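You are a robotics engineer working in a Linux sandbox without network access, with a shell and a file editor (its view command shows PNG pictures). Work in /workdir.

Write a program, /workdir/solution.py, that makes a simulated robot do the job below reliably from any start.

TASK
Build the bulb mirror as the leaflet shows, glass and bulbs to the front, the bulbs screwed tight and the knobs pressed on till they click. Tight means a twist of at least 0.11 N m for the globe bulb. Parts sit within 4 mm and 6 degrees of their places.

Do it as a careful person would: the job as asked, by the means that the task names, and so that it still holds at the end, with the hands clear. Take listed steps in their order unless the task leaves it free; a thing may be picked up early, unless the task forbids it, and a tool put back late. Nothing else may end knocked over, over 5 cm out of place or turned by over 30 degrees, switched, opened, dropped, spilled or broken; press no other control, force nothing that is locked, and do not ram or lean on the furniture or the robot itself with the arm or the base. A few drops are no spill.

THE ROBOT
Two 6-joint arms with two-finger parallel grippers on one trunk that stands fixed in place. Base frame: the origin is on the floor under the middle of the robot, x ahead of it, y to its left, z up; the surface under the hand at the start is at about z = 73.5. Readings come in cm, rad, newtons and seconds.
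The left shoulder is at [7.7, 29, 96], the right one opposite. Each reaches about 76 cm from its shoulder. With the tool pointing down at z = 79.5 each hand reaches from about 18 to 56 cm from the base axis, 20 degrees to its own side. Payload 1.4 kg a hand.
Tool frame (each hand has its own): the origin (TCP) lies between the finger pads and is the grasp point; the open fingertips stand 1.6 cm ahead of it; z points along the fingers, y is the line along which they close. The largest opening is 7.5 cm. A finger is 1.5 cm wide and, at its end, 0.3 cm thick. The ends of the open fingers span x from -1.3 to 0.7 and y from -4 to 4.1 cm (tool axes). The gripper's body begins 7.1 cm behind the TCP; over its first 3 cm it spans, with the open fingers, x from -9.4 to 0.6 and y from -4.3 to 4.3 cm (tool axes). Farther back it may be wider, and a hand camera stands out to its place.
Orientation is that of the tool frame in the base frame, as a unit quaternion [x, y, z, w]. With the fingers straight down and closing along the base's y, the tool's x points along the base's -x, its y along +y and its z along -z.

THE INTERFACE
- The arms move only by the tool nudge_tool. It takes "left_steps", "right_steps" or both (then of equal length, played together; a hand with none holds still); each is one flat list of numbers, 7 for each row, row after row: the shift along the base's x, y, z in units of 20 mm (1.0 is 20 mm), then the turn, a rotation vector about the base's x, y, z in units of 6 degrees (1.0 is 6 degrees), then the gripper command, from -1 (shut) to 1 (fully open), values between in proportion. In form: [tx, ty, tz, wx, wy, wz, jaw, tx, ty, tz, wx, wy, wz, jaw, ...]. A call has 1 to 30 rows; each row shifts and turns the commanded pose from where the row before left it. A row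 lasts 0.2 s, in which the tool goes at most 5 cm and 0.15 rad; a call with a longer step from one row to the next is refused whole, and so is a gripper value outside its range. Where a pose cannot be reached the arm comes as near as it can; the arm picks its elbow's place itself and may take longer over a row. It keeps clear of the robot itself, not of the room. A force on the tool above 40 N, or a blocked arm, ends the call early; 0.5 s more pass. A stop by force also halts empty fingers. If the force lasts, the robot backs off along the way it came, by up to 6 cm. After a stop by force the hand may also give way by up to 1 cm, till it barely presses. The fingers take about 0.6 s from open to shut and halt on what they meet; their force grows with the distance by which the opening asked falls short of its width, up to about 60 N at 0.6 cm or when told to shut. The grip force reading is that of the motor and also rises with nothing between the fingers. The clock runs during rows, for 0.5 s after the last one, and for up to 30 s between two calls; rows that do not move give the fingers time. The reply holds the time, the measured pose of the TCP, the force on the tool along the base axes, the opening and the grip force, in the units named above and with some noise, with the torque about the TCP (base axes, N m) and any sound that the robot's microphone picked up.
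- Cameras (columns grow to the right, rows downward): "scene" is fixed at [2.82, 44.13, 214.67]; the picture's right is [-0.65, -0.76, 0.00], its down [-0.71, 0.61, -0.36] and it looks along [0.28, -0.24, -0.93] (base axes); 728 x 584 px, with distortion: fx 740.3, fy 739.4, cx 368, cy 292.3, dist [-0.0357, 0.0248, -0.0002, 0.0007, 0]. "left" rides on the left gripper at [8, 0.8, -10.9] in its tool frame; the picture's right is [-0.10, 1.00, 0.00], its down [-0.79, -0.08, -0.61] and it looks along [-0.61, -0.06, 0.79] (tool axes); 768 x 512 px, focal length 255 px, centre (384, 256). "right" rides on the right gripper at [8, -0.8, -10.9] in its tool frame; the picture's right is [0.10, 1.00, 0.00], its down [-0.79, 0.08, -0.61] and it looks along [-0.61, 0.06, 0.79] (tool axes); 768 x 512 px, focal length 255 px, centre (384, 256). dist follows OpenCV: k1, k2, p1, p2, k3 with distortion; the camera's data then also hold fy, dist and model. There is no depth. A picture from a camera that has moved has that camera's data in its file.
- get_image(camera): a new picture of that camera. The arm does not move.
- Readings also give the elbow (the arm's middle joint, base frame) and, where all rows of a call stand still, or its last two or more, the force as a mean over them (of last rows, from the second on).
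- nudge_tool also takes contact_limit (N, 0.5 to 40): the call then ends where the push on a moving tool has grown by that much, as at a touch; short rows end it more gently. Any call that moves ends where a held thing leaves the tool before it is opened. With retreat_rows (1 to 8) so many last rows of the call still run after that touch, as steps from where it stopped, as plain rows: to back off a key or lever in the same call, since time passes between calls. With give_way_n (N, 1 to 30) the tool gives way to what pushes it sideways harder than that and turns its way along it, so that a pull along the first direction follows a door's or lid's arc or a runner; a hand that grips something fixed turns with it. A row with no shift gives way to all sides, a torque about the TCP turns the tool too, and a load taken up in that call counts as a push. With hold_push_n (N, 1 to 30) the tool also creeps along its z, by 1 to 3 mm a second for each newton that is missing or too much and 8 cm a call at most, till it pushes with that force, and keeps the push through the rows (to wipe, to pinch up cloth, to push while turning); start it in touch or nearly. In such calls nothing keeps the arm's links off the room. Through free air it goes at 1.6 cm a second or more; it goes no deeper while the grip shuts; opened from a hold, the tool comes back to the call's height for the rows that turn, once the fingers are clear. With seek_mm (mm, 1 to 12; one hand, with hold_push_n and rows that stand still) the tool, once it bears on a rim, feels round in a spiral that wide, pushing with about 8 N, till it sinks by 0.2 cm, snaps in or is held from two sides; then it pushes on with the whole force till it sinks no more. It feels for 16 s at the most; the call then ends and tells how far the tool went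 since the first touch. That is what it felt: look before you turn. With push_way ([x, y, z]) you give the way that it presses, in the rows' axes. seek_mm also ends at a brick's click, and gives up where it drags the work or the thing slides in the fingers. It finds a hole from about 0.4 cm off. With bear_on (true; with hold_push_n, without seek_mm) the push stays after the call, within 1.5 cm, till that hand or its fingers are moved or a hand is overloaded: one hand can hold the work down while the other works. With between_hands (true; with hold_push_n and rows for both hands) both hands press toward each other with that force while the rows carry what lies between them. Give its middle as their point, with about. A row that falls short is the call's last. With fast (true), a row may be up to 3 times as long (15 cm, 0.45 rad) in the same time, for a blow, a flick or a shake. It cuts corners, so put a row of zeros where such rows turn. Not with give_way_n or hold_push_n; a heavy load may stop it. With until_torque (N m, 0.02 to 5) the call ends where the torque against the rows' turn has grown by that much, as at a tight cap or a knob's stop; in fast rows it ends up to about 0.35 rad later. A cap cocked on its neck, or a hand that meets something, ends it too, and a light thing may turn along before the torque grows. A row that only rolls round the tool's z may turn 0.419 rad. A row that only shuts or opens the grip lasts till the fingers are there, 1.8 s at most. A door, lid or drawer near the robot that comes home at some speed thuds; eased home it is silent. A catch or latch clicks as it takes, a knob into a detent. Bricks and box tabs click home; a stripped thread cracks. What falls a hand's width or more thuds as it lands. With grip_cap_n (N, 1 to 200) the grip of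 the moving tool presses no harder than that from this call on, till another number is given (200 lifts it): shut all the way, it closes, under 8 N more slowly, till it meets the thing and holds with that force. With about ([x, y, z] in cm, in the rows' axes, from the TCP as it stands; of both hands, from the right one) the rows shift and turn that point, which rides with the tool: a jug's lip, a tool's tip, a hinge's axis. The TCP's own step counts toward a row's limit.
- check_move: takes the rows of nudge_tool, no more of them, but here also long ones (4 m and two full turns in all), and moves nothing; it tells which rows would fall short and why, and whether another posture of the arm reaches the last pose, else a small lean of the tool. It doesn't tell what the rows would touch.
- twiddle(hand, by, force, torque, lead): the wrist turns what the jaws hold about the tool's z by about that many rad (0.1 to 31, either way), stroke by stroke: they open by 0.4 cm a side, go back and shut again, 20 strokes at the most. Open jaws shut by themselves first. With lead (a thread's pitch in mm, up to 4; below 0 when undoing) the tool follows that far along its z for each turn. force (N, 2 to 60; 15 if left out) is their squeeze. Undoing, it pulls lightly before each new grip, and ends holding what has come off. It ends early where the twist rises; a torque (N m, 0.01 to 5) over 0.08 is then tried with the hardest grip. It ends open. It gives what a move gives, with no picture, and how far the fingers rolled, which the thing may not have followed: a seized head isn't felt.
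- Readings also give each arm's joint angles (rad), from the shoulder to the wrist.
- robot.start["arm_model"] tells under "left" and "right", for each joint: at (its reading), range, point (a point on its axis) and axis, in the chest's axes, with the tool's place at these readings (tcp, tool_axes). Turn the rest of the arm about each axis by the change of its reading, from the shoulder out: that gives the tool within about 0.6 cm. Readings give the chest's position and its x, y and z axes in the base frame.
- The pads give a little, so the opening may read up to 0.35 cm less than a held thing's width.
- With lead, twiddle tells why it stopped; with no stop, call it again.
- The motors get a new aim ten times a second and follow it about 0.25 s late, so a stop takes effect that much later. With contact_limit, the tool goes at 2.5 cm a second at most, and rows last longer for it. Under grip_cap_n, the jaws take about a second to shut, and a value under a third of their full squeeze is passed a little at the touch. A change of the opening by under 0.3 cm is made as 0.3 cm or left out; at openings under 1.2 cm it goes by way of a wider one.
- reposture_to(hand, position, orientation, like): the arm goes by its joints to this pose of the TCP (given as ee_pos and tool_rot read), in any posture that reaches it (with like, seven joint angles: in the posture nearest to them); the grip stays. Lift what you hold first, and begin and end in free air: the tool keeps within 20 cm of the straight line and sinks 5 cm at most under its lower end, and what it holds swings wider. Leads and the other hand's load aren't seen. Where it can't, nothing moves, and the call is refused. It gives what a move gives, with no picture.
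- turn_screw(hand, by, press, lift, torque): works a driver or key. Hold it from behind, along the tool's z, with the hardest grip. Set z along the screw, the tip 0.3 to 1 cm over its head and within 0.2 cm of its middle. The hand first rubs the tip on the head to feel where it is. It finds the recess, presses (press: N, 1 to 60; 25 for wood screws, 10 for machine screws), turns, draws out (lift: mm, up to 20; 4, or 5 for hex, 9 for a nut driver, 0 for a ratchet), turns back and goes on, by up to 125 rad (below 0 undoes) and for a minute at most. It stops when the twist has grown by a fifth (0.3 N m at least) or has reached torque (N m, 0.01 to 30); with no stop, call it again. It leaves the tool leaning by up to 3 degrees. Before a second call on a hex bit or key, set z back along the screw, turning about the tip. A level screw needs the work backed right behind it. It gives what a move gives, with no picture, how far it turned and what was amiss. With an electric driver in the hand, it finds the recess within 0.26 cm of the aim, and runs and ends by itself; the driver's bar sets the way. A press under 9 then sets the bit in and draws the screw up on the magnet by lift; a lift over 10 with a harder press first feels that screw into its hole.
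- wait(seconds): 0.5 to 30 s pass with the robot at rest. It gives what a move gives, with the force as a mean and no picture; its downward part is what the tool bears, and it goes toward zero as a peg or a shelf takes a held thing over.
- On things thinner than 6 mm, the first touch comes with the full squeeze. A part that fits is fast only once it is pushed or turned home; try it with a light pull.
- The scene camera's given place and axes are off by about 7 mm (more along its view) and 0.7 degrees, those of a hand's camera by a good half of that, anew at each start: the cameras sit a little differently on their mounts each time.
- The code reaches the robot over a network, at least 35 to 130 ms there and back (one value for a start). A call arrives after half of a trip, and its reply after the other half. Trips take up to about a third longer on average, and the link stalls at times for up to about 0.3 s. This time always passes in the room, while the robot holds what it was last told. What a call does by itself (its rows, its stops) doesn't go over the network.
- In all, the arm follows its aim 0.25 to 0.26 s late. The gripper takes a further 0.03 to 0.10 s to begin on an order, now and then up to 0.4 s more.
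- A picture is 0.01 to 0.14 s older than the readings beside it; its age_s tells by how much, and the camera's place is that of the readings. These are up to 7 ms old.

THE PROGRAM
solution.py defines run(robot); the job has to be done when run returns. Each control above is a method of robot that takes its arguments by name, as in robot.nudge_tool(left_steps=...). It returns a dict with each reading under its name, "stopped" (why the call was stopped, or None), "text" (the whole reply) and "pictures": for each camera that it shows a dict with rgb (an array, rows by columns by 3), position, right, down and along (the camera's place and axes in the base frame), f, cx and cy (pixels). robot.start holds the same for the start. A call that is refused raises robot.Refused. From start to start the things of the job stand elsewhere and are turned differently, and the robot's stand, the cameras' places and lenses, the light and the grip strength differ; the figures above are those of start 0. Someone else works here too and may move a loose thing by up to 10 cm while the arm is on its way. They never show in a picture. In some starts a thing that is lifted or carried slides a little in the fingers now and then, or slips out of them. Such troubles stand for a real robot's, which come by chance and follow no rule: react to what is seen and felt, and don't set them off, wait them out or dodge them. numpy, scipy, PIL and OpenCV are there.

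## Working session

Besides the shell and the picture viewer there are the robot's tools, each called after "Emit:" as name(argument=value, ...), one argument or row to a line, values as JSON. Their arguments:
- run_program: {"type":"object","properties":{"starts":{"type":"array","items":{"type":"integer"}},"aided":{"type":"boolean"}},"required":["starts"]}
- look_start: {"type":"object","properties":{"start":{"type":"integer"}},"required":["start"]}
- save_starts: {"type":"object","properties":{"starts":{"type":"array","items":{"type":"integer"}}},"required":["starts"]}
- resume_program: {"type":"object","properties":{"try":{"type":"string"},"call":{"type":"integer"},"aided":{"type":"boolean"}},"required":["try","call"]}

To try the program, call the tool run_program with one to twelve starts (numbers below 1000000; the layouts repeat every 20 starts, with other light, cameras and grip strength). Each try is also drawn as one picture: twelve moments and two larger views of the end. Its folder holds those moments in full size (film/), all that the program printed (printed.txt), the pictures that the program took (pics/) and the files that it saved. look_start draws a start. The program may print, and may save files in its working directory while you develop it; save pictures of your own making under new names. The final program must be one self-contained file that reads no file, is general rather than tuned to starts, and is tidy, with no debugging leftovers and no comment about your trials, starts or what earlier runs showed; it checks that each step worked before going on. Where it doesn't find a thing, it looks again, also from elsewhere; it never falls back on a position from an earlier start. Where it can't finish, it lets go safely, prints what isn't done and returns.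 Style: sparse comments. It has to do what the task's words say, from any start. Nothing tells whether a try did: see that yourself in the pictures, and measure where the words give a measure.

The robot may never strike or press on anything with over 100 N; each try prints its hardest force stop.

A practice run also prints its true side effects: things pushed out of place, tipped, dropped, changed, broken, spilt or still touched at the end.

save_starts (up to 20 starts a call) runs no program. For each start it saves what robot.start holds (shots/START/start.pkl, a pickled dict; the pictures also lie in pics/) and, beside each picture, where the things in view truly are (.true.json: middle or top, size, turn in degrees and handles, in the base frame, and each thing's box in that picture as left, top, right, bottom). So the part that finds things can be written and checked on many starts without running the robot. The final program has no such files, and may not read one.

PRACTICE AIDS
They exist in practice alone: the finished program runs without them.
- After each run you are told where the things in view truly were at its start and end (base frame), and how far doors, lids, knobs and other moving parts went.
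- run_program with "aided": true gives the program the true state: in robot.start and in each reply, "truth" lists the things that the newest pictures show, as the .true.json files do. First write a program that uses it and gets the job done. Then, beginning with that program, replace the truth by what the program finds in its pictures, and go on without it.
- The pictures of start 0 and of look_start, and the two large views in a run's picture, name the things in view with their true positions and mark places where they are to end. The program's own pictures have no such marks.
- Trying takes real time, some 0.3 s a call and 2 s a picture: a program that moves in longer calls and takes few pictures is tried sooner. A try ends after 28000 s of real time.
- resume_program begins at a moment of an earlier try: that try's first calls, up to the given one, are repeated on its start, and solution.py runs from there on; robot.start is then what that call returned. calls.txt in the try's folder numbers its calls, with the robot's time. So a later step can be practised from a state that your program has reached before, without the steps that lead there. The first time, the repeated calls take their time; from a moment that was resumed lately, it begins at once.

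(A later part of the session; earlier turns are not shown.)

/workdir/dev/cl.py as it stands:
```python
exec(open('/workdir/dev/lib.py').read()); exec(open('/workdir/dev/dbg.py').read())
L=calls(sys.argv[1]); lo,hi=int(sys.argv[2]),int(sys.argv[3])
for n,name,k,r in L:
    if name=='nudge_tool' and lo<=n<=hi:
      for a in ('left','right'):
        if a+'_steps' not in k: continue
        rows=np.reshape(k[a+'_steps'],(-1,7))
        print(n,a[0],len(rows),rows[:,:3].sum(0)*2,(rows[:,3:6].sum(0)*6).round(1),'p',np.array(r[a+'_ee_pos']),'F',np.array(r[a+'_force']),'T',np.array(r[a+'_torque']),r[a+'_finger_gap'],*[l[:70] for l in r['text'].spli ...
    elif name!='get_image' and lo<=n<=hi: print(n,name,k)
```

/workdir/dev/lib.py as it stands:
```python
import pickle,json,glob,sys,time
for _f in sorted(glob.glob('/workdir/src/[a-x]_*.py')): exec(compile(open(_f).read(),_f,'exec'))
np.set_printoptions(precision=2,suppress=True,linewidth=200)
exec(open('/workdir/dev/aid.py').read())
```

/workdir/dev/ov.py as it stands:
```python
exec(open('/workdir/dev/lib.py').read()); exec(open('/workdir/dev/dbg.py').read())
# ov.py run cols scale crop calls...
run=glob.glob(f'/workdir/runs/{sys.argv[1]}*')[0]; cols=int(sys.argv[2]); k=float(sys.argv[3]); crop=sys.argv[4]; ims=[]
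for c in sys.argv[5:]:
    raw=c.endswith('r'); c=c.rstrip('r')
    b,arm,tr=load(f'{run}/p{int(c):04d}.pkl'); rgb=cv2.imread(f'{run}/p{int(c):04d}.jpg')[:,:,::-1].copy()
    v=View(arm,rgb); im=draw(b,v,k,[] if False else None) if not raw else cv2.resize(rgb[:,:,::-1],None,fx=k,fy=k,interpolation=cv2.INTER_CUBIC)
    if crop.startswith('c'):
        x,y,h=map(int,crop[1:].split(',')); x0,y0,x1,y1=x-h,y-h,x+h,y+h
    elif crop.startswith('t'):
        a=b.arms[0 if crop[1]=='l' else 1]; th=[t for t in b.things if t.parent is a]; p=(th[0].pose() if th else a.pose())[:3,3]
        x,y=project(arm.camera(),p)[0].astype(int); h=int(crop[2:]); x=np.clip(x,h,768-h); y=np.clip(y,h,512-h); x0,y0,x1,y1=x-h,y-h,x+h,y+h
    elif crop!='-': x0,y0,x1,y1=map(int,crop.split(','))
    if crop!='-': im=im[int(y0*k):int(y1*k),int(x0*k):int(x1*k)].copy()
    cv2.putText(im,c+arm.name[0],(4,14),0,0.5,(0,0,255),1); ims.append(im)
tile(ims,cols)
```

```bash
cd /workdir; grep -v "^  look\|^checkp\|^near" runs/019_start14/printed.txt | cut -c1-175 | sed 's/stopped in row/sr/; s/(right hand)//' | head -120; python dev/cl.py 019_start14 728 745 | cut -c1-200
```

```text
bulb [ 31.83 -27.77  78.53] [0.15 0.11 0.05] 2.673634813490363
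bulb [ 31.39 -35.07  78.52] [0.06 0.01 0.02] 0.8632237495781294
bulb [ 31.12 -42.55  78.5 ] [ 0.14  0.1  -0.01] 2.5627270180759467
bulb [ 40.56 -28.35  78.5 ] [0.31 1.35 0.06] 19.77582304592856
bulb [ 40.44 -35.96  78.44] [ 0.51  1.59 -0.01] 23.87840532137453
bulb [ 38.54 -42.8   78.51] [0.04 0.02 0.04] 0.6406244669550282
STAND [45.31 -0.83] 3.508354649267438e-15
drag right 15 15
haul [ 9.31  2.07  0.    0.    0.   -0.07] [-11.3  -7.5   6.4] [-0.37  0.24  0.82] 2.96
haul [ 8.61  1.62  0.    0.    0.   -0.08] [-8.3 -3.1  1.8] [-0.09  0.25  1.11] 2.96
haul [ 2.82  0.4   0.    0.    0.   -0.03] [-12.7  -2.7   2.1] [-0.18  0.39  1.08] 2.96
base [44.24 -0.68] 1.4019495204877717
SEAT 8 bulb right 0.8
grasp bulb 447 [-0.18  0.03  0.05] [ 0.2   0.04 -0.11]
press 461 d [ 0.04 -0.04  1.25] [ 0.3 -0.3  0.1] sd [1.8 1.  0.7] F [-1.1  -1.5  -0.02] gap 3.82 -0.5
press 462 d [-0.05 -0.08  0.88] [ 0.  -0.   0.2] sd [1.8 1.  0.7] F [-1.47 -2.61 -0.73] gap 3.82 -1.2
press 463 d [ 0.07 -0.    0.56] [-0.3  0.2  0.3] sd [1.8 1.  0.7] F [-2.54 -2.09  1.03] gap 3.82 0.6
press 464 d [-0.05  0.03  0.4 ] [-0.6  0.4  0.7] sd [1.8 1.  0.7] F [ 2.17 -0.86  3.79] gap 3.82 3.3
first 465 d [ 0.09 -0.05  0.27] [  -0.    -0.6 -104.3] sd [1.3 1.8 0.8] F [1.2  1.43 2.83] gap 3.82 105.0
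stroke 0 104 209 True [0.18 1.61 0.69] [-0.09 -0.05  0.08] 3.78
stroke 1 104 313 True [0.58 2.51 0.69] [-0.11 -0.11  0.06] 3.86
stroke 2 104 417 True [-1.73 -0.42 -2.05] [-0.    0.    0.08] 3.74
stroke 3 104 522 True [-1.28 -0.7  -0.64] [0.03 0.06 0.05] 3.82
stroke 4 105 626 True [-1.81 -0.13 -2.66] [-0.03  0.05  0.1 ] 3.82
   !500 sr 20 : the torque grew by the amount asked; the commanded pose is now the measured one stopped in row 20 (right hand): the torque grew by the 
stroke 5 103 729 False [0.28 0.8  0.5 ] [-0.07 -0.06  0.06] 3.82
   !505 sr 5 : the torque grew by the amount asked; the commanded pose is now the measured one stopped in row 5 (right hand): the torque grew by the am
stroke 6 1 731 False [ 1.51 -0.71 -0.34] [-0.06 -0.04  0.02] 3.86
left 508 d [0.05 0.05 0.18] [ 0.   0.4 -0.1] sd [0.5 0.5 0.4] F [ 2.81  1.29 -0.23] gap 5.03
[([44.3, -0.7, 75.5], 0), ([46.1, -11.2, 85.8], 90), ([45.6, 9.8, 85.8], 90), ([45.9, -0.7, 94.3], 90), ([46.8, -11.1, 97.7], 0), ([46.2, 9.8, 97.7], 0), ([46.9, -0.8, 84.4], 
SEAT 9 bulb right 0.5
grasp bulb 515 [ 0.06 -0.   -0.06] [-0.19 -0.08  0.02]
press 525 d [0.01 0.   1.33] [-0.2  0.3 -0.3] sd [1.7 0.8 0.7] F [1.06 0.61 1.23] gap 3.74 1.2
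press 526 d [-0.05  0.01  0.88] [-0.1  0.3  0.1] sd [1.7 0.8 0.7] F [0.46 0.21 1.21] gap 3.74 1.2
press 527 d [0.04 0.02 0.67] [-0.3  0.   0.6] sd [1.7 0.8 0.7] F [0.02 2.35 5.58] gap 3.74 5.6
first 529 d [ 0.17 -0.09  0.57] [  -0.4   -0.7 -119.7] sd [1.5 1.6 1. ] F [0.86 2.61 1.31] gap 3.74 120.3
stroke 0 119 239 True [-0.17  0.59 -1.11] [ 0.03 -0.01  0.05] 3.78
stroke 1 119 358 True [0.28 0.5  0.51] [-0.   -0.05  0.02] 3.86
stroke 2 119 477 True [-0.17  0.09 -1.01] [-0.    0.02  0.07] 3.78
stroke 3 120 597 True [-0.38  1.79 -0.73] [0.05 0.05 0.05] 3.78
stroke 4 119 716 True [0.66 2.21 1.1 ] [-0.07 -0.12  0.06] 3.82
   !564 sr 12 : the torque grew by the amount asked; the commanded pose is now the measured one stopped in row 12 (right hand): the torque grew by the 
stroke 5 55 771 False [1.69 0.6  0.25] [ 0.04 -0.02 -0.04] 3.74
   !569 sr 6 : the torque grew by the amount asked; the commanded pose is now the measured one stopped in row 6 (right hand): the torque grew by the am
stroke 6 6 777 False [ 0.22 -0.01 -0.69] [ 0.02 -0.02  0.14] 3.78
left 572 d [0.02 0.01 0.08] [-0.1 -0.1 -0.1] sd [0.5 0.5 0.5] F [ 0.12 -1.41 -0.58] gap 4.99
[([44.3, -0.7, 75.5], 0), ([46.1, -11.2, 85.8], 90), ([45.6, 9.8, 85.8], 90), ([45.9, -0.7, 94.3], 90), ([46.8, -11.2, 97.7], 0), ([46.2, 9.9, 97.7], 0), ([46.9, -0.7, 84.4], 
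SEAT 10 bulb right 1.3
grasp bulb 579 [ 0.02 -0.03 -0.03] [0.03 0.05 0.37]
press 590 d [ 0.02 -0.01  1.25] [-0.2 -0.  -0.3] sd [1.6 1.1 0.6] F [2.46 1.21 1.18] gap 3.78 1.0
press 591 d [ 0.1  -0.12  0.9 ] [-0.1  0.2  0.8] sd [1.6 1.1 0.6] F [1.27 0.   0.95] gap 3.78 0.8
press 592 d [-0.09  0.03  0.6 ] [0.  0.2 0.5] sd [1.6 1.1 0.6] F [ 2.44 -0.19  1.79] gap 3.78 1.6
press 593 d [-0.07 -0.    0.39] [0.  0.1 0.6] sd [1.6 1.1 0.6] F [0.75 2.42 4.32] gap 3.78 4.1
first 595 d [0.12 0.07 0.16] [   0.3   -0.3 -119.5] sd [1.7 1.4 0.8] F [0.58 2.01 3.31] gap 3.78 120.2
stroke 0 119 239 True [0.29 2.3  0.1 ] [-0.08 -0.02  0.09] 3.78
stroke 1 120 359 True [0.88 1.6  0.71] [-0.17 -0.13  0.08] 3.78
stroke 2 119 478 True [0.17 2.71 1.09] [-0.21 -0.03  0.1 ] 3.78
stroke 3 119 598 True [0.97 1.11 1.32] [-0.21 -0.06  0.08] 3.74
   !624 sr 21 : the torque grew by the amount asked; the commanded pose is now the measured one stopped in row 21 (right hand): the torque grew by the 
stroke 4 115 713 False [0.68 1.3  0.91] [0.01 0.02 0.18] 3.74
   !629 sr 4 : the torque grew by the amount asked; the commanded pose is now the measured one stopped in row 4 (right hand): the torque grew by the am
stroke 5 1 714 False [1.96 0.41 1.45] [-0.    0.    0.07] 3.78
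left 632 d [ 0.05  0.07 -0.12] [-0.3  0.5 -0.1] sd [0.5 0.5 0.3] F [-0.88 -0.31 -0.72] gap 4.99
[([44.3, -0.7, 75.5], 0), ([46.1, -11.2, 85.8], 90), ([45.6, 9.8, 85.8], 90), ([45.8, -0.7, 94.3], 90), ([46.8, -11.2, 97.7], 0), ([46.2, 9.9, 97.7], 0), ([46.9, -0.7, 84.4], 
SEAT 11 bulb right 1.1
grasp bulb 639 [-0.03 -0.06 -0.13] [-0.11 -0.29 -0.1 ]
press 650 d [-0.02 -0.09  1.33] [ 0.1  0.  -0. ] sd [1.6 1.  0.6] F [-0.33  1.8   0.88] gap 3.74 -0.5
press 651 d [-0.05  0.08  0.91] [ 0.3  0.2 -0.5] sd [1.6 1.  0.6] F [-0.04 -0.9   1.1 ] gap 3.74 -0.3
press 652 d [ 0.1  -0.    0.68] [0.1 0.1 0.3] sd [1.6 1.  0.6] F [0.49 1.91 2.91] gap 3.74 1.5
press 653 d [0.07 0.11 0.36] [ 0.2 -0.1  0.3] sd [1.6 1.1 0.6] F [0.7  1.81 2.62] gap 3.74 1.2
first 654 d [0.2  0.08 0.11] [  0.3  -0.5 -89.9] sd [1.3 1.8 0.7] F [0.09 3.11 3.09] gap 3.74 90.1
stroke 0 89 179 True [0.1 0.1 0. ] [-0.05 -0.12  0.06] 3.74
stroke 1 90 270 True [ 0.33  1.6  -0.7 ] [ 0.03 -0.04  0.09] 3.74
stroke 2 89 359 True [0.48 2.4  0.41] [-0.08 -0.03  0.04] 3.74
stroke 3 90 449 True [1.07 2.5  0.63] [ 0.03 -0.02  0.08] 3.74
stroke 4 90 538 True [1.15 1.41 1.24] [-0.13 -0.06  0.04] 3.74
stroke 5 89 628 True [0.99 1.6  0.33] [-0.   -0.08  0.07] 3.74
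stroke 6 89 717 True [0.44 2.81 1.6 ] [-0.15 -0.08  0.23] 3.74
   !697 sr 4 : the torque grew by the amount asked; the commanded pose is now the measured one stopped in row 4 (right hand): the torque grew by the am
stroke 7 9 725 False [-0.03  1.3   0.79] [-0.1  -0.01 -0.01] 3.74
   !702 sr 10 : the torque grew by the amount asked; the commanded pose is now the measured one stopped in row 10 (right hand): the torque grew by the 
stroke 8 18 743 False [ 0.5   0.6  -0.08] [-0.   -0.01  0.03] 3.82
left 705 d [ 0.12  0.01 -0.13] [-0.4  0.5 -0.1] sd [0.5 0.5 0.3] F [-0.88 -1.61 -0.81] gap 4.95
[([44.3, -0.7, 75.5], 0), ([46.1, -11.2, 85.8], 90), ([45.6, 9.8, 85.8], 90), ([45.8, -0.7, 94.3], 90), ([46.8, -11.2, 97.7], 0), ([46.2, 9.8, 97.7], 0), ([46.9, -0.8, 84.4], 
SEAT 12 bulb right 1.8
grasp bulb 713 [ 0.   -0.13 -0.12] [ 0.23  0.08 -0.11]
press 724 d [-0.08  0.03  1.23] [ 0.   0.5 -0.1] sd [1.7 0.6 0.5] F [-0.92  0.5   0.57] gap 3.78 0.2
press 725 d [0.05 0.13 0.78] [ 0.2  0.  -0.5] sd [1.7 0.7 0.5] F [1.88 0.31 0.65] gap 3.78 0.2
press 726 d [-0.01  0.11  0.51] [ 0.1 -0.2 -0. ] sd [1.7 0.7 0.5] F [0.96 1.91 1.51] gap 3.78 1.1
press 727 d [-0.03  0.08  0.35] [ 0.2 -0.3  0.4] sd [1.7 0.7 0.5] F [1.44 3.62 1.91] gap 3.78 1.5
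first 729 d [ 0.02 -0.31  0.19] [  -0.5    0.6 -149.6] sd [1.8 1.1 0.7] F [-1.12  1.7   0.66] gap 3.78 150.0
stroke 0 151 301 True [0.37 2.71 0.79] [ 0.08 -0.01  0.04] 3.82
Traceback (most recent call last):
  File "solution.py", line 2050, in run
    try: f(robot)
         ~^^^^^^^
  File "solution.py", line 2069, in run
    s.do(k); print([(t['centre'],t['tilt']) for t in s.robot.last if t['name'].startswith(('mirror','gold')) ])
    ~~~~^^^
  File "solution.py", line 2047, in do
    s.fit(arm,seat,thing); checkpoint(s,'seat %d'%k)
    ~~~~~^^^^^^^^^^^^^^^^
  File "solution.py", line 1902, in fit
    self.tighten(arm, seat, thing, frame(grasp[:3, :3], np.zeros(3)), span)
    ~~~~~~~~~~~~^^^^^^^^^^^^^^^^^^^^^^^^^^^^^^^^^^^^^^^^^^^^^^^^^^^^^^^^^^^
  File "solution.py", line 1858, in tighten
    raise Lost(bulb)
<run_path>.Lost: the bulb is not where it was

728 r 26 [-0.09 -0.1  -0.22] [127.3   4.   -4. ] p [41.58  3.11 92.79] F [-0.5 -0.9  1.4] T [-0.02 -0.02 -0.02] 3.78 {'until_torque': 0.3}
729 r 7 [ 0.04  0.04 -0.05] [24.6  0.9 -0.8] p [41.68  3.24 92.69] F [-0.7  1.1  1.7] T [-0.01  0.    0.  ] 3.78 {'until_torque': 0.3}
730 r 2 [-0.04 -0.09  0.06] [ 0.  -0.1 -0.4] p [41.66  3.22 92.79] F [ 0.1  0.9 -1.7] T [0.02 0.01 0.01] 3.78 
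731 r 1 [0. 0. 0.] [0. 0. 0.] p [41.64  3.23 92.75] F [-0.4 -0.7  0.1] T [ 0.01  0.   -0.02] 4.99 
733 r 24 [-0.09 -0.17  0.68] [-151.    -2.5    4.4] p [41.56  3.13 93.44] F [-0.6 -1.2  1.5] T [-0.01  0.03  0.  ] 4.99 
735 r 4 [-0.3   0.34 -0.72] [-0.2  1.1  0.5] p [41.3   3.48 92.96] F [-0.8 -1.4  0.8] T [0.01 0.01 0.02] 4.99 
736 r 1 [0. 0. 0.] [0. 0. 0.] p [41.32  3.46 92.9 ] F [0.3 0.6 2.1] T [-0.02 -0.02  0.01] 3.82 {'grip_cap_n': 20}
737 r 26 [0.09 0.4  0.06] [150.9   5.5  -3.9] p [41.41  3.73 93.33] F [-0.8 -0.4  2.7] T [-0.04 -0.08 -0.01] 3.82 {'until_torque': 0.2}
738 r 1 [0. 0. 0.] [0. 0. 0.] p [41.39  3.7  93.07] F [-0.2  0.   1.6] T [ 0.03 -0.01 -0.03] 5.03 
740 r 24 [ 0.14 -0.5  -0.02] [-151.4   -2.5    4.9] p [41.48  3.38 92.66] F [-1.4 -1.1  1.4] T [-0.05  0.02  0.04] 5.03 
742 r 4 [-0.07  0.41  0.33] [1.  1.1 2. ] p [41.38  3.6  92.92] F [-1.2  0.7 -1.3] T [ 0.01  0.01 -0.02] 5.03 
743 r 1 [0. 0. 0.] [0. 0. 0.] p [41.4   3.69 92.96] F [ 0.  -0.9  0.1] T [ 0.    0.01 -0.03] 0.0 {'grip_cap_n': np.int64(20)}
```

```bash
cd /workdir; python dev/ov.py 019_start14 3 1.6 200,100,560,400 720 722 732 734 739 741
```

```text
(no output)
```

View /workdir/v/a.png

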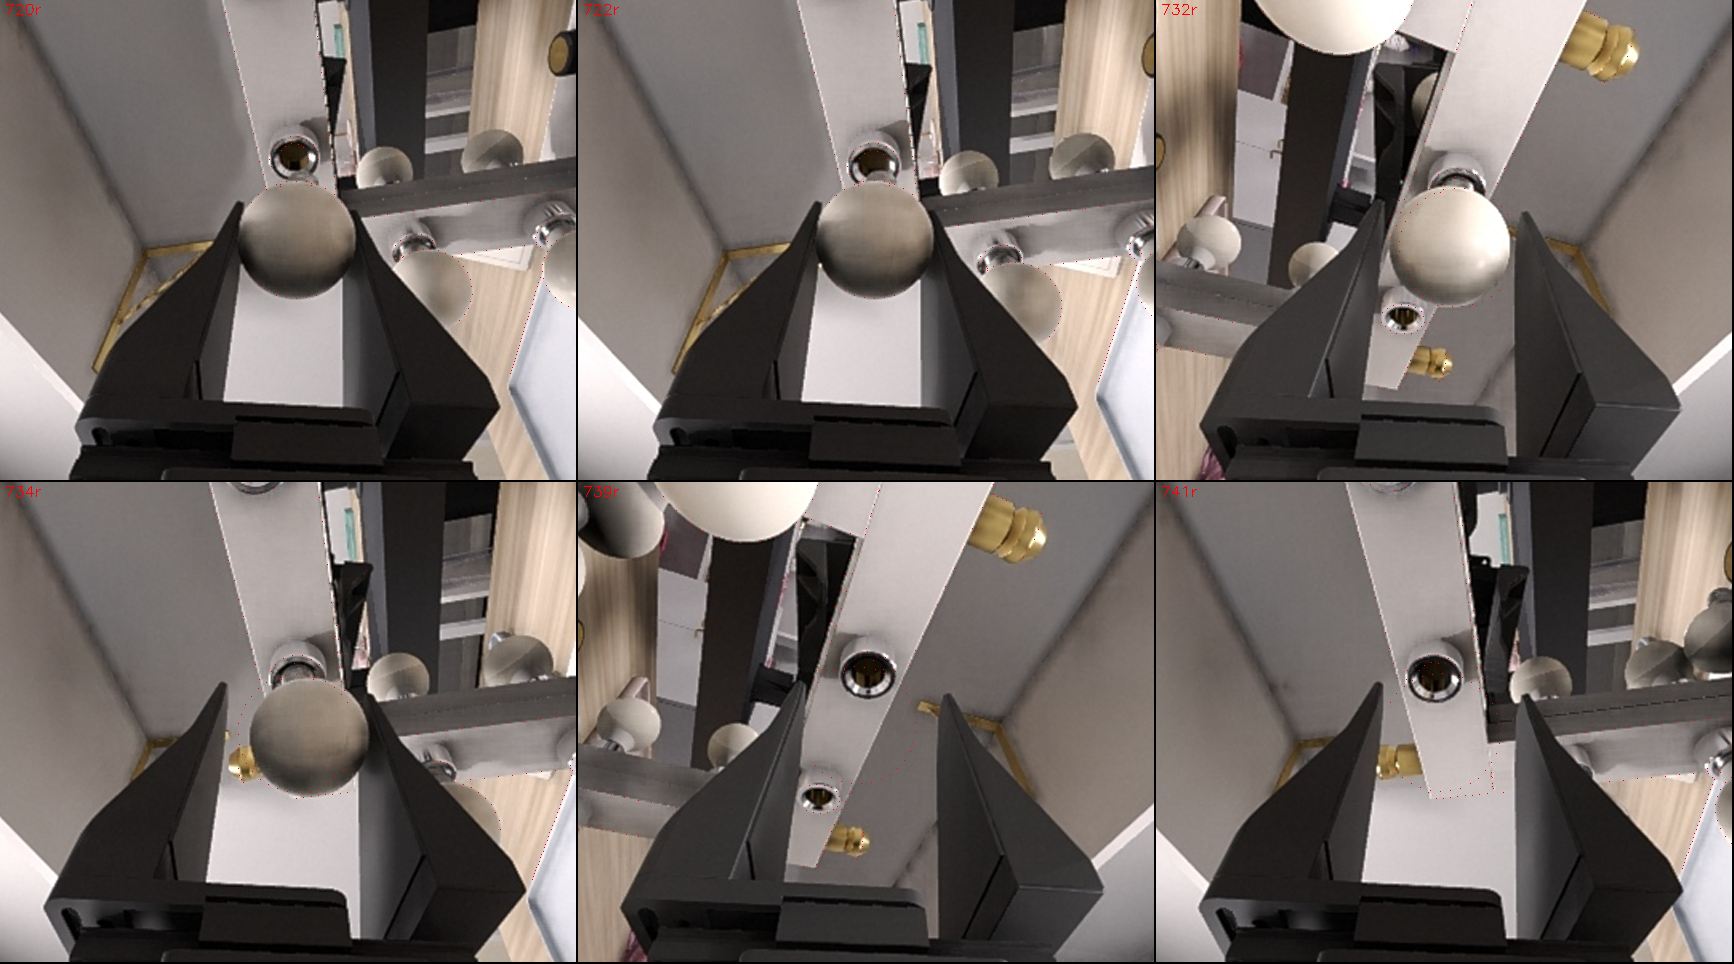

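```bash
cd /workdir; ls; wc -l src/*.py dev/*.py; cat src/a_geom.py
```

```text
dev
pics
runs
shots
solution.py
src
start0
v
   182 src/a_geom.py
   222 src/b_shape.py
   291 src/c_see.py
    98 src/d_arm.py
   278 src/e_rig.py
   191 src/g_grasp.py
   218 src/h_plan.py
   266 src/i_hands.py
   161 src/j_fit.py
    21 dev/aid.py
    55 dev/ba.py
    59 dev/ba2.py
    91 dev/base0.py
     9 dev/cl.py
    59 dev/common.py
     9 dev/crops.py
    66 dev/dbg.py
    13 dev/e1.py
    35 dev/e2.py
    28 dev/e3.py
     4 dev/ed.py
    64 dev/fing.py
    42 dev/kfit.py
    39 dev/kfit2.py
    20 dev/kin.py
    17 dev/lay.py
     4 dev/lib.py
    30 dev/mock.py
    14 dev/mont.py
    13 dev/ortho.py
    16 dev/ov.py
    26 dev/ov0.py
    21 dev/plan0.py
    10 dev/plot.py
    81 dev/shape0.py
    27 dev/t.py
    30 dev/vis0.py
    22 dev/x1.py
    15 dev/x2.py
    19 dev/x3.py
    12 dev/x4.py
    21 dev/x5.py
     5 dev/x6.py
    17 dev/x7.py
  2921 total
"""Builds the bulb mirror with two arms, guided by the hand cameras. Lengths are in cm."""
import itertools

import cv2
import numpy as np
from scipy.spatial.distance import cdist
from scipy.spatial.transform import Rotation

DEG = np.pi / 180
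X, Y, Z = np.eye(3)
EYE = np.eye(4)
TABLE = 73.5


class Failed(Exception):
    """A step could not be done."""


class Blocked(Failed):
    """An arm cannot get somewhere."""


class NoPlan(Failed):
    """No grasp or place serves."""


# ---------------------------------------------------------------- poses

def norm(v):
    return np.linalg.norm(v, axis=-1)


def unit(v):
    v = np.asarray(v, float)
    return v / np.maximum(norm(v), 1e-12)[..., None]


def move(x, y=None, z=None):
    p = np.asarray(x, float) if y is None else np.stack(np.broadcast_arrays(x, y, z), -1)
    T = np.broadcast_to(EYE, p.shape[:-1] + (4, 4)).copy()
    T[..., :3, 3] = p
    return T


def turn(axis, angle):
    c, s = np.cos(angle), np.sin(angle)
    i, j = (axis + 1) % 3, (axis + 2) % 3
    T = np.broadcast_to(EYE, np.shape(c) + (4, 4)).copy()
    T[..., i, i], T[..., i, j], T[..., j, i], T[..., j, j] = c, -s, s, c
    return T


def rx(degrees):
    return turn(0, np.multiply(degrees, DEG))


def ry(degrees):
    return turn(1, np.multiply(degrees, DEG))


def rz(degrees):
    return turn(2, np.multiply(degrees, DEG))


def frame(R, p):
    T = move(p)
    T[..., :3, :3] = R
    return T


def inv(T):
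    R = np.swapaxes(T[..., :3, :3], -1, -2)
    return frame(R, -(R @ T[..., :3, 3:])[..., 0])


def apply(T, points):
    return np.asarray(points, float) @ np.swapaxes(T[..., :3, :3], -1, -2) + T[..., :3, 3]


def exp6(d):
    return frame(cv2.Rodrigues(np.array(d[3:], float))[0], d[:3])


def log6(T):
    return np.r_[T[:3, 3], Rotation.from_matrix(T[:3, :3]).as_rotvec()]


def difference(T, T0):
    """Shift and turn, in the base's axes, that take T0 to T."""
    return np.r_[T[:3, 3] - T0[:3, 3], Rotation.from_matrix(T[:3, :3] @ T0[:3, :3].T).as_rotvec()]


def adjoint(T):
    R = T[:3, :3]
    return np.block([[R, np.cross(T[:3, 3], R.T).T], [np.zeros((3, 3)), R]])


def spread(shift, degrees):
    return np.r_[np.broadcast_to(shift, 3), np.broadcast_to(degrees, 3) * DEG]


def heading(v):
    return np.arctan2(v[..., 1], v[..., 0]) / DEG


def level(T):
    return move(*T[:2, 3], TABLE) @ rz(heading(T[:3, 0]))


def wrap(degrees, period=360):
    return (degrees + period / 2) % period - period / 2


def grid(*axes):
    return [a.ravel() for a in np.meshgrid(*[np.asarray(a, float) for a in axes], indexing='ij')]


def tool(p, yaw=0, pitch=0, roll=0):
    """Tool pose at p: pitch 0 points down, 90 along the yaw with the camera underneath."""
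    return move(p) @ rz(yaw) @ ry(180 - np.asarray(pitch)) @ rz(roll)


# ---------------------------------------------------------------- arm kinematics

LOW = np.array([-2.583, -1.536, 0.035, -1.536, 0.035, -2.059])
HIGH = np.array([3.019, 2.059, 3.054, 1.536, 3.107, 2.059])
UPPER, FORE, FORE_BEND = 26.4, np.hypot(24.5, 6), np.arctan2(6, 24.5)
FLANGE = move(16.63, 0, -4.4) @ ry(90)
LINKS = [move(2, 0, 0), move(0, 0, UPPER), move(24.5, 0, 6), move(7.4, 0, 0)]


def chain(side, q):
    """Frames of the six joints and of the tool."""
    C = [move(6, 30 * side, 96) @ turn(2, -side * q[..., 0])]
    C.append(C[-1] @ LINKS[0] @ turn(1, q[..., 1]))
    C.append(C[-1] @ LINKS[1] @ turn(1, q[..., 2] - np.pi / 2))
    C.append(C[-1] @ LINKS[2] @ turn(1, q[..., 3]))
    C.append(C[-1] @ LINKS[3] @ turn(2, side * (q[..., 4] - np.pi / 2)))
    C.append(C[-1] @ turn(0, -side * q[..., 5]))
    return np.stack(C + [C[-1] @ FLANGE], -3)


def forward(side, q):
    return chain(side, q)[..., 6, :, :]


def inverse(side, T):
    """Joint angles for tool poses; NaN where the arm is too short."""
    W = T @ inv(FLANGE)
    w = W[..., :3, 3] - (6, 30 * side, 96)
    azimuth = np.arctan2(w[..., 1], w[..., 0])
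    M = turn(2, -azimuth) @ W
    dip = np.arctan2(-M[..., 2, 0], M[..., 0, 0])
    x = np.hypot(w[..., 0], w[..., 1]) - 2 - 7.4 * np.cos(dip)
    z = w[..., 2] + 7.4 * np.sin(dip)
    d = np.hypot(x, z)
    with np.errstate(invalid='ignore', divide='ignore'):
        q2 = np.pi / 2 - np.arctan2(z, x) - np.arccos((UPPER ** 2 + d * d - FORE ** 2) / (2 * UPPER * d))
        q3 = np.pi - np.arccos((UPPER ** 2 + FORE ** 2 - d * d) / (2 * UPPER * FORE)) + FORE_BEND
        q4 = wrap(dip - q2 - q3 + np.pi / 2, 2 * np.pi)
    q5 = side * np.arcsin(np.clip(M[..., 1, 0], -1, 1)) + np.pi / 2
    return np.stack([-side * azimuth, q2, q3, q4, q5, -side * np.arctan2(-M[..., 1, 2], M[..., 1, 1])], -1)


def joint_room(q):
    """Degrees to the nearest joint limit or to a straight elbow."""
    room = np.minimum(q - LOW, HIGH - q).min(-1)
    return np.nan_to_num(np.minimum(room, (q[..., 2] - 0.55) / 2), nan=-9) / DEG


def joint_twists(side, C):
    """Motion about the origin that each joint causes, as a 6 x 6 matrix."""
    axes = np.array([-side * C[0, :3, 2], C[1, :3, 1], C[2, :3, 1], C[3, :3, 1],
                     side * C[4, :3, 2], -side * C[5, :3, 0]])
    return np.vstack([np.cross(C[:6, :3, 3], axes).T, axes.T])


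def levers(C):
    """Level distances from the shoulder, elbow and wrist to the hand, on which gravity pulls."""
    hand = C[..., 5, :3, 3] + 5 * C[..., 5, :3, 0]
    reach = ((hand[..., None, :] - C[..., :6, :3, 3]) * C[..., :1, :3, 0]).sum(-1)
    return (reach - (0, 30, 25, 7, 0, 0)) * (0, 1, 1, 1, 0, 0)
```

```bash
cd /workdir; cat src/b_shape.py
```

```text
# ---------------------------------------------------------------- shapes of the things

class Shape:
    """Edges that a camera can match, and rounded boxes that hide or obstruct."""

    def __init__(self):
        self.creases, self.flanks, self.balls, self.solids, self.groups = [], [], [], [], 0

    def line(self, a, b, n1, n2=None, weight=1.0, trim=0.15):
        a, b = np.array(a, float), np.array(b, float)
        length, along = norm(b - a), unit(b - a)
        count = int(min(4 + length * 1.2, length * 4 + 1))
        self.groups += 1
        for u in trim + (length - 2 * trim) * (np.arange(count) + 0.5) / count:
            self.creases.append(np.r_[a + along * u, along, n1, n1 if n2 is None else n2,
                                      weight, length / count, self.groups])

    def ring(self, T, radius, n1=(0, 1), n2=None, weight=1.0, count=18):
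        """A circle about the z of T between two faces, whose normals are (radial, axial)."""
        n2 = n2 or n1
        for k in range(count):
            out, along, up, centre = (T @ rz(360 * k / count))[:3].T
            self.groups += k % (count // 2) == 0
            self.creases.append(np.r_[centre + out * radius, along, out * n1[0] + up * n1[1],
                                      out * n2[0] + up * n2[1], weight, 6.28 * radius / count, self.groups])

    def cone(self, T, r0, h0, r1, h1, weight=1.0):
        length = np.hypot(h1 - h0, r1 - r0)
        count = int(length / 0.3 + 1.5)
        self.groups += 2
        for u in 0.1 + 0.8 * (np.arange(count) + 0.5) / count:
            self.flanks.append(np.r_[apply(T, Z * (h0 + (h1 - h0) * u)), T[:3, 2], r0 + (r1 - r0) * u,
                                     (r0 - r1) / (h1 - h0), weight, length / count, self.groups])

    def solid(self, low, high, rounding=0.0):
        low, high = np.array(low, float), np.array(high, float)
        self.solids.append(np.r_[(low + high) / 2, np.maximum((high - low) / 2 - rounding, 0), rounding])

    def box(self, low, high, weight=1.0):
        self.solid(low, high)
        axes = np.eye(3)
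        for k, si, sj in itertools.product(range(3), (-1, 1), (-1, 1)):
            i, j = (k + 1) % 3, (k + 2) % 3
            a = np.array(low, float)
            a[i], a[j] = (low, high)[si > 0][i], (low, high)[sj > 0][j]
            self.line(a, a + axes[k] * (high[k] - low[k]), axes[i] * si, axes[j] * sj, weight)

    def outline(self, T, half_x, half_y, weight=1.0, trim=0.3):
        corners = apply(T, np.array([(-1, -1, 0), (1, -1, 0), (1, 1, 0), (-1, 1, 0)]) * (half_x, half_y, 0))
        for k in range(4):
            self.line(corners[k - 1], corners[k], T[:3, 2], None, weight, trim)

    def finish(self):
        self.creases = np.reshape(self.creases, (-1, 15))
        self.flanks = np.reshape(self.flanks, (-1, 11))
        self.solids = np.reshape(self.solids, (-1, 7))
        probes = []
        for s in self.solids:
            steps = [np.linspace(-h, h, int(h / 1.3 + 2) if h > 0.25 else 1) for h in s[3:6]]
            points = np.stack(grid(*steps), 1)
            points = points[(abs(abs(points) - s[3:6]) < 0.26).sum(1) >= 2]
            probes += [np.r_[s[:3] + p, s[6]] for p in points]
        self.probes = np.reshape(probes, (-1, 4))
        return self

    def edges(self, eye):
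        """Rows of point, tangent, weight, spacing and group of the edges that face the eye."""
        E = self.creases
        sight = unit(eye - E[:, :3])
        facing = np.maximum((sight * E[:, 6:9]).sum(1), (sight * E[:, 9:12]).sum(1))
        rows = [np.c_[E[:, :6], E[:, 12:]][facing > 0.1]]
        F = self.flanks
        axis = F[:, 3:6]
        height = ((eye - F[:, :3]) * axis).sum(1)
        radial = eye - F[:, :3] - height[:, None] * axis
        cos = ((F[:, 6] - F[:, 7] * height) / (norm(radial) + 1e-9))[:, None]
        for sign in (0, 1):
            sin = (2 * sign - 1) * np.sqrt(np.maximum(1 - cos ** 2, 0))
            out = unit(radial) * cos + np.cross(axis, unit(radial)) * sin
            rows.append(np.c_[F[:, :3] + out * F[:, 6:7], unit(axis - out * F[:, 7:8]), F[:, 8:10],
                              F[:, 10] - sign][abs(cos[:, 0]) < 0.9])
        for radius in self.balls:
            a, k = unit(eye), np.arange(36)
            u = unit(np.cross(a, (0.3, 0.5, 0.81)))
            out = u * np.cos(k * np.pi / 18)[:, None] + np.cross(a, u) * np.sin(k * np.pi / 18)[:, None]
            sin = min(radius / norm(eye), 0.99)
            points = radius * (a * sin + out * np.sqrt(1 - sin ** 2))
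            rows.append(np.c_[points, np.cross(a, out), np.tile((1, radius * 0.17), (36, 1)),
                              self.groups + 1 + k // 12][points[:, 2] > -0.85 * radius])
        return np.vstack(rows)


BASE_TOP, POCKET_X, POCKET_Y, POCKET_DEPTH = 2.97, 10.5, 2.2, 2.2
SHAFT_X, SHAFT_Y, SHAFT_TOP = 3.95, -3.0, 4.1
POST_TOP, STUD_TOP, GROOVE_Y = 18.2, 23.1, 0.4
PANE_WIDTH, PANE_HEIGHT = 18.4, 15.9
MOUTH, BULB_TIP, BULB_RADIUS = -2.8, 4.4, 2.0
SOCKETS = {'post': [move(0, MOUTH, z) @ rx(90) for z in (6.8, 14.4)],
           'rail': [move(x, MOUTH, 0) @ rx(90) for x in (-4, 4)]}
TRAY_FLOOR = 0.4
NESTS = [move(x, y, 4.98) for y in (-5.5, 2.0) for x in (7.4, 0, -7.4)]
PANE_SLOT = move(0, 11.5, 0.7)


def add_sockets(s, kind):
    for T in SOCKETS[kind]:
        s.ring(T, 1.13, (0, 1), (1, 0), 0.7)
        s.ring(T @ move(0, 0, -0.2), 0.68, weight=0.5, count=14)
        s.solid(T[:3, 3] - (1.1, 0, 1.1), T[:3, 3] + (1.1, 1.5, 1.1), 0.6)


def base_shape():
    s = Shape()
    s.box((-14.5, -6, 0), (14.5, 6, BASE_TOP))
    for sign in (-1, 1):
        s.outline(move(sign * POCKET_X, POCKET_Y, BASE_TOP - 0.14), 1.82, 1.52)
        s.cone(move(sign * SHAFT_X, SHAFT_Y, 0), 0.3, BASE_TOP, 0.3, SHAFT_TOP - 0.15, 0.3)
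    return s.finish()


def post_shape():
    s = Shape()
    s.box((-1.8, -1.5, 0), (1.8, 1.5, POST_TOP))
    s.cone(EYE, 0.46, POST_TOP, 0.46, STUD_TOP - 0.3)
    s.solid((-0.45, -0.45, POST_TOP), (0.45, 0.45, STUD_TOP), 0.3)
    add_sockets(s, 'post')
    return s.finish()


def rail_shape():
    s = Shape()
    s.box((-12.3, -1.5, -1.8), (12.3, 1.5, 1.8))
    add_sockets(s, 'rail')
    for x, flip in itertools.product((-POCKET_X, POCKET_X), (0, 180)):
        s.ring(move(x, 0, 0) @ rx(flip) @ move(0, 0, 1.65), 0.5, weight=0.5, count=12)
    return s.finish()


def pane_shape():
    s = Shape()
    s.box((-PANE_WIDTH / 2, -0.2, 0), (PANE_WIDTH / 2, 0.2, PANE_HEIGHT), 0.7)
    return s.finish()


def bulb_shape():
    s = Shape()
    s.balls.append(BULB_RADIUS)
    s.cone(EYE, 0.65, 0.3 - BULB_TIP, 0.65, -2.7)
    s.solid(-np.full(3, BULB_RADIUS), np.full(3, BULB_RADIUS), BULB_RADIUS)
    s.solid((-0.65, -0.65, -BULB_TIP), (0.65, 0.65, -1), 0.5)
    return s.finish()


def knob_shape():
    s = Shape()
    s.ring(move(0, 0, 1.82), 0.96)
    s.ring(EYE, 1.2, (1, 0), weight=0.5)
    s.cone(EYE, 1.2, 0, 1.2, 1.6)
    s.solid((-1.15, -1.15, 0), (1.15, 1.15, 1.8), 0.6)
    return s.finish()


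def finial_shape():
    s = Shape()
    s.ring(EYE, 0.92, (1, 0), weight=0.5)
    s.cone(EYE, 0.92, 0, 0.92, 1.4)
    s.ring(move(0, 0, 2.5), 1.05, (1, 0.2), weight=0.7)
    s.ring(move(0, 0, 3.25), 0.58, weight=0.5, count=12)
    s.solid((-1, -1, 0), (1, 1, 3.3), 0.7)
    return s.finish()


def tray_shape(with_bulbs):
    s = Shape()
    s.outline(move(0, 0, 1.55), 12.95, 15.95, 0.4, 2.5)
    s.solid((-13, -16, -1), (13, 16, TRAY_FLOOR))
    for sign in (-1, 1):
        s.solid((sign * 12.7 - 0.3, -16, 0), (sign * 12.7 + 0.3, 16, 1.6))
        s.solid((-13, sign * 15.7 - 0.3, 0), (13, sign * 15.7 + 0.3, 1.6))
    if with_bulbs:
        s.box((-9.9, -8.0, 0), (9.9, 4.5, 1.85), 0.5)
        s.box((-11.2, 9.8, 0), (11.2, 13.2, 2.6), 0.5)
    return s.finish()


def finger_shape(side, gap):
    """Outline of a hand's own fingers as its camera sees them."""
    s = Shape()
    strokes = [(-1, [(0.71, -0.2, 0.91), (0.67, -0.63, -1.35), (0.71, -2.34, -5.49)]),
               (1, [(0.66, 0.25, 1.03), (0.7, 0.67, -1.42), (0.62, 2.28, -5.05), (0.51, 2.37, -7.25)])]
    if gap > 7:
        strokes += [(-1, [(-0.62, 0.23, 0.59), (-5.85, -0.23, -4.69)]),
                    (1, [(-0.85, -0.06, 1.07), (-4.9, 0.22, -3.23)]),
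                    (1, [(1.01, -1.44, -6.65), (0.99, -3.37, -6.64)]),
                    (0, [(0.27, -1.87, -7.25), (0.26, 0.2, -7.25)])]
    for finger, points in strokes:
        points = (np.array(points) + Y * finger * gap / 2) * (1, side, 1)
            s.line(a, b, X - Z)
    return s.finish()


SHAPES = {'base': base_shape(), 'post': post_shape(), 'rail': rail_shape(), 'pane': pane_shape(),
          'bulb': bulb_shape(), 'knob': knob_shape(), 'finial': finial_shape(),
          'frame tray': tray_shape(False), 'bulb tray': tray_shape(True)}


def arm_spheres(gap):
    """Link, centre, radius and extra berth of spheres that cover an arm."""
    rows = [(1, 0, 0, z, 4.3, 1.2) for z in (0, 7, 14, 20, 26.4)]
    rows += [(2, x, 0, 6, 3.5, 1.2) for x in (2, 8, 14, 19)] + [(2, 24.5, 0, 5, 3.6, 1.2)]
    rows += [(3, 3, 0, 2, 3.6, 1), (3, 7.4, 0, 5.5, 3.9, 1), (4, 0, 0, 0, 3.6, 1), (4, 3.5, 0, 0, 3.2, 1)]
    rows += [(6, -4.4, 0, -11, 3.3, 0.6), (6, 8.9, 0, -12.4, 2.3, 0.6)]
    rows += [(6, x, 0, -13, 1.2, 0.6) for x in (0.5, 3, 5.5)]
    rows += [(6, x, y, -8.4, 1.8, 0.5) for x in (-0.9, -4.4, -7.8) for y in (-2.8, 0, 2.8)]
    fingers = [(1.4, 0.2, (-1.1, -0.3, 0.5)), (0.5, 0.24, (-1.8, -0.7, 0.45)), (-0.5, 0.3, (-2.6, -1.1, 0.4)),
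               (-1.6, 0.4, (-3.3, -1.5, 0.3)), (-3, 0.7, (-3.9, 0)), (-4.6, 1.05, (-6, -3.2, -0.3)),
               (-6.2, 1.2, (-8.4, -4.4, -0.5))]
    rows += [(6, x, sign * (gap / 2 + r), z, r, 0) for z, r, xs in fingers for x in xs for sign in (-1, 1)]
    return np.array(rows)
```

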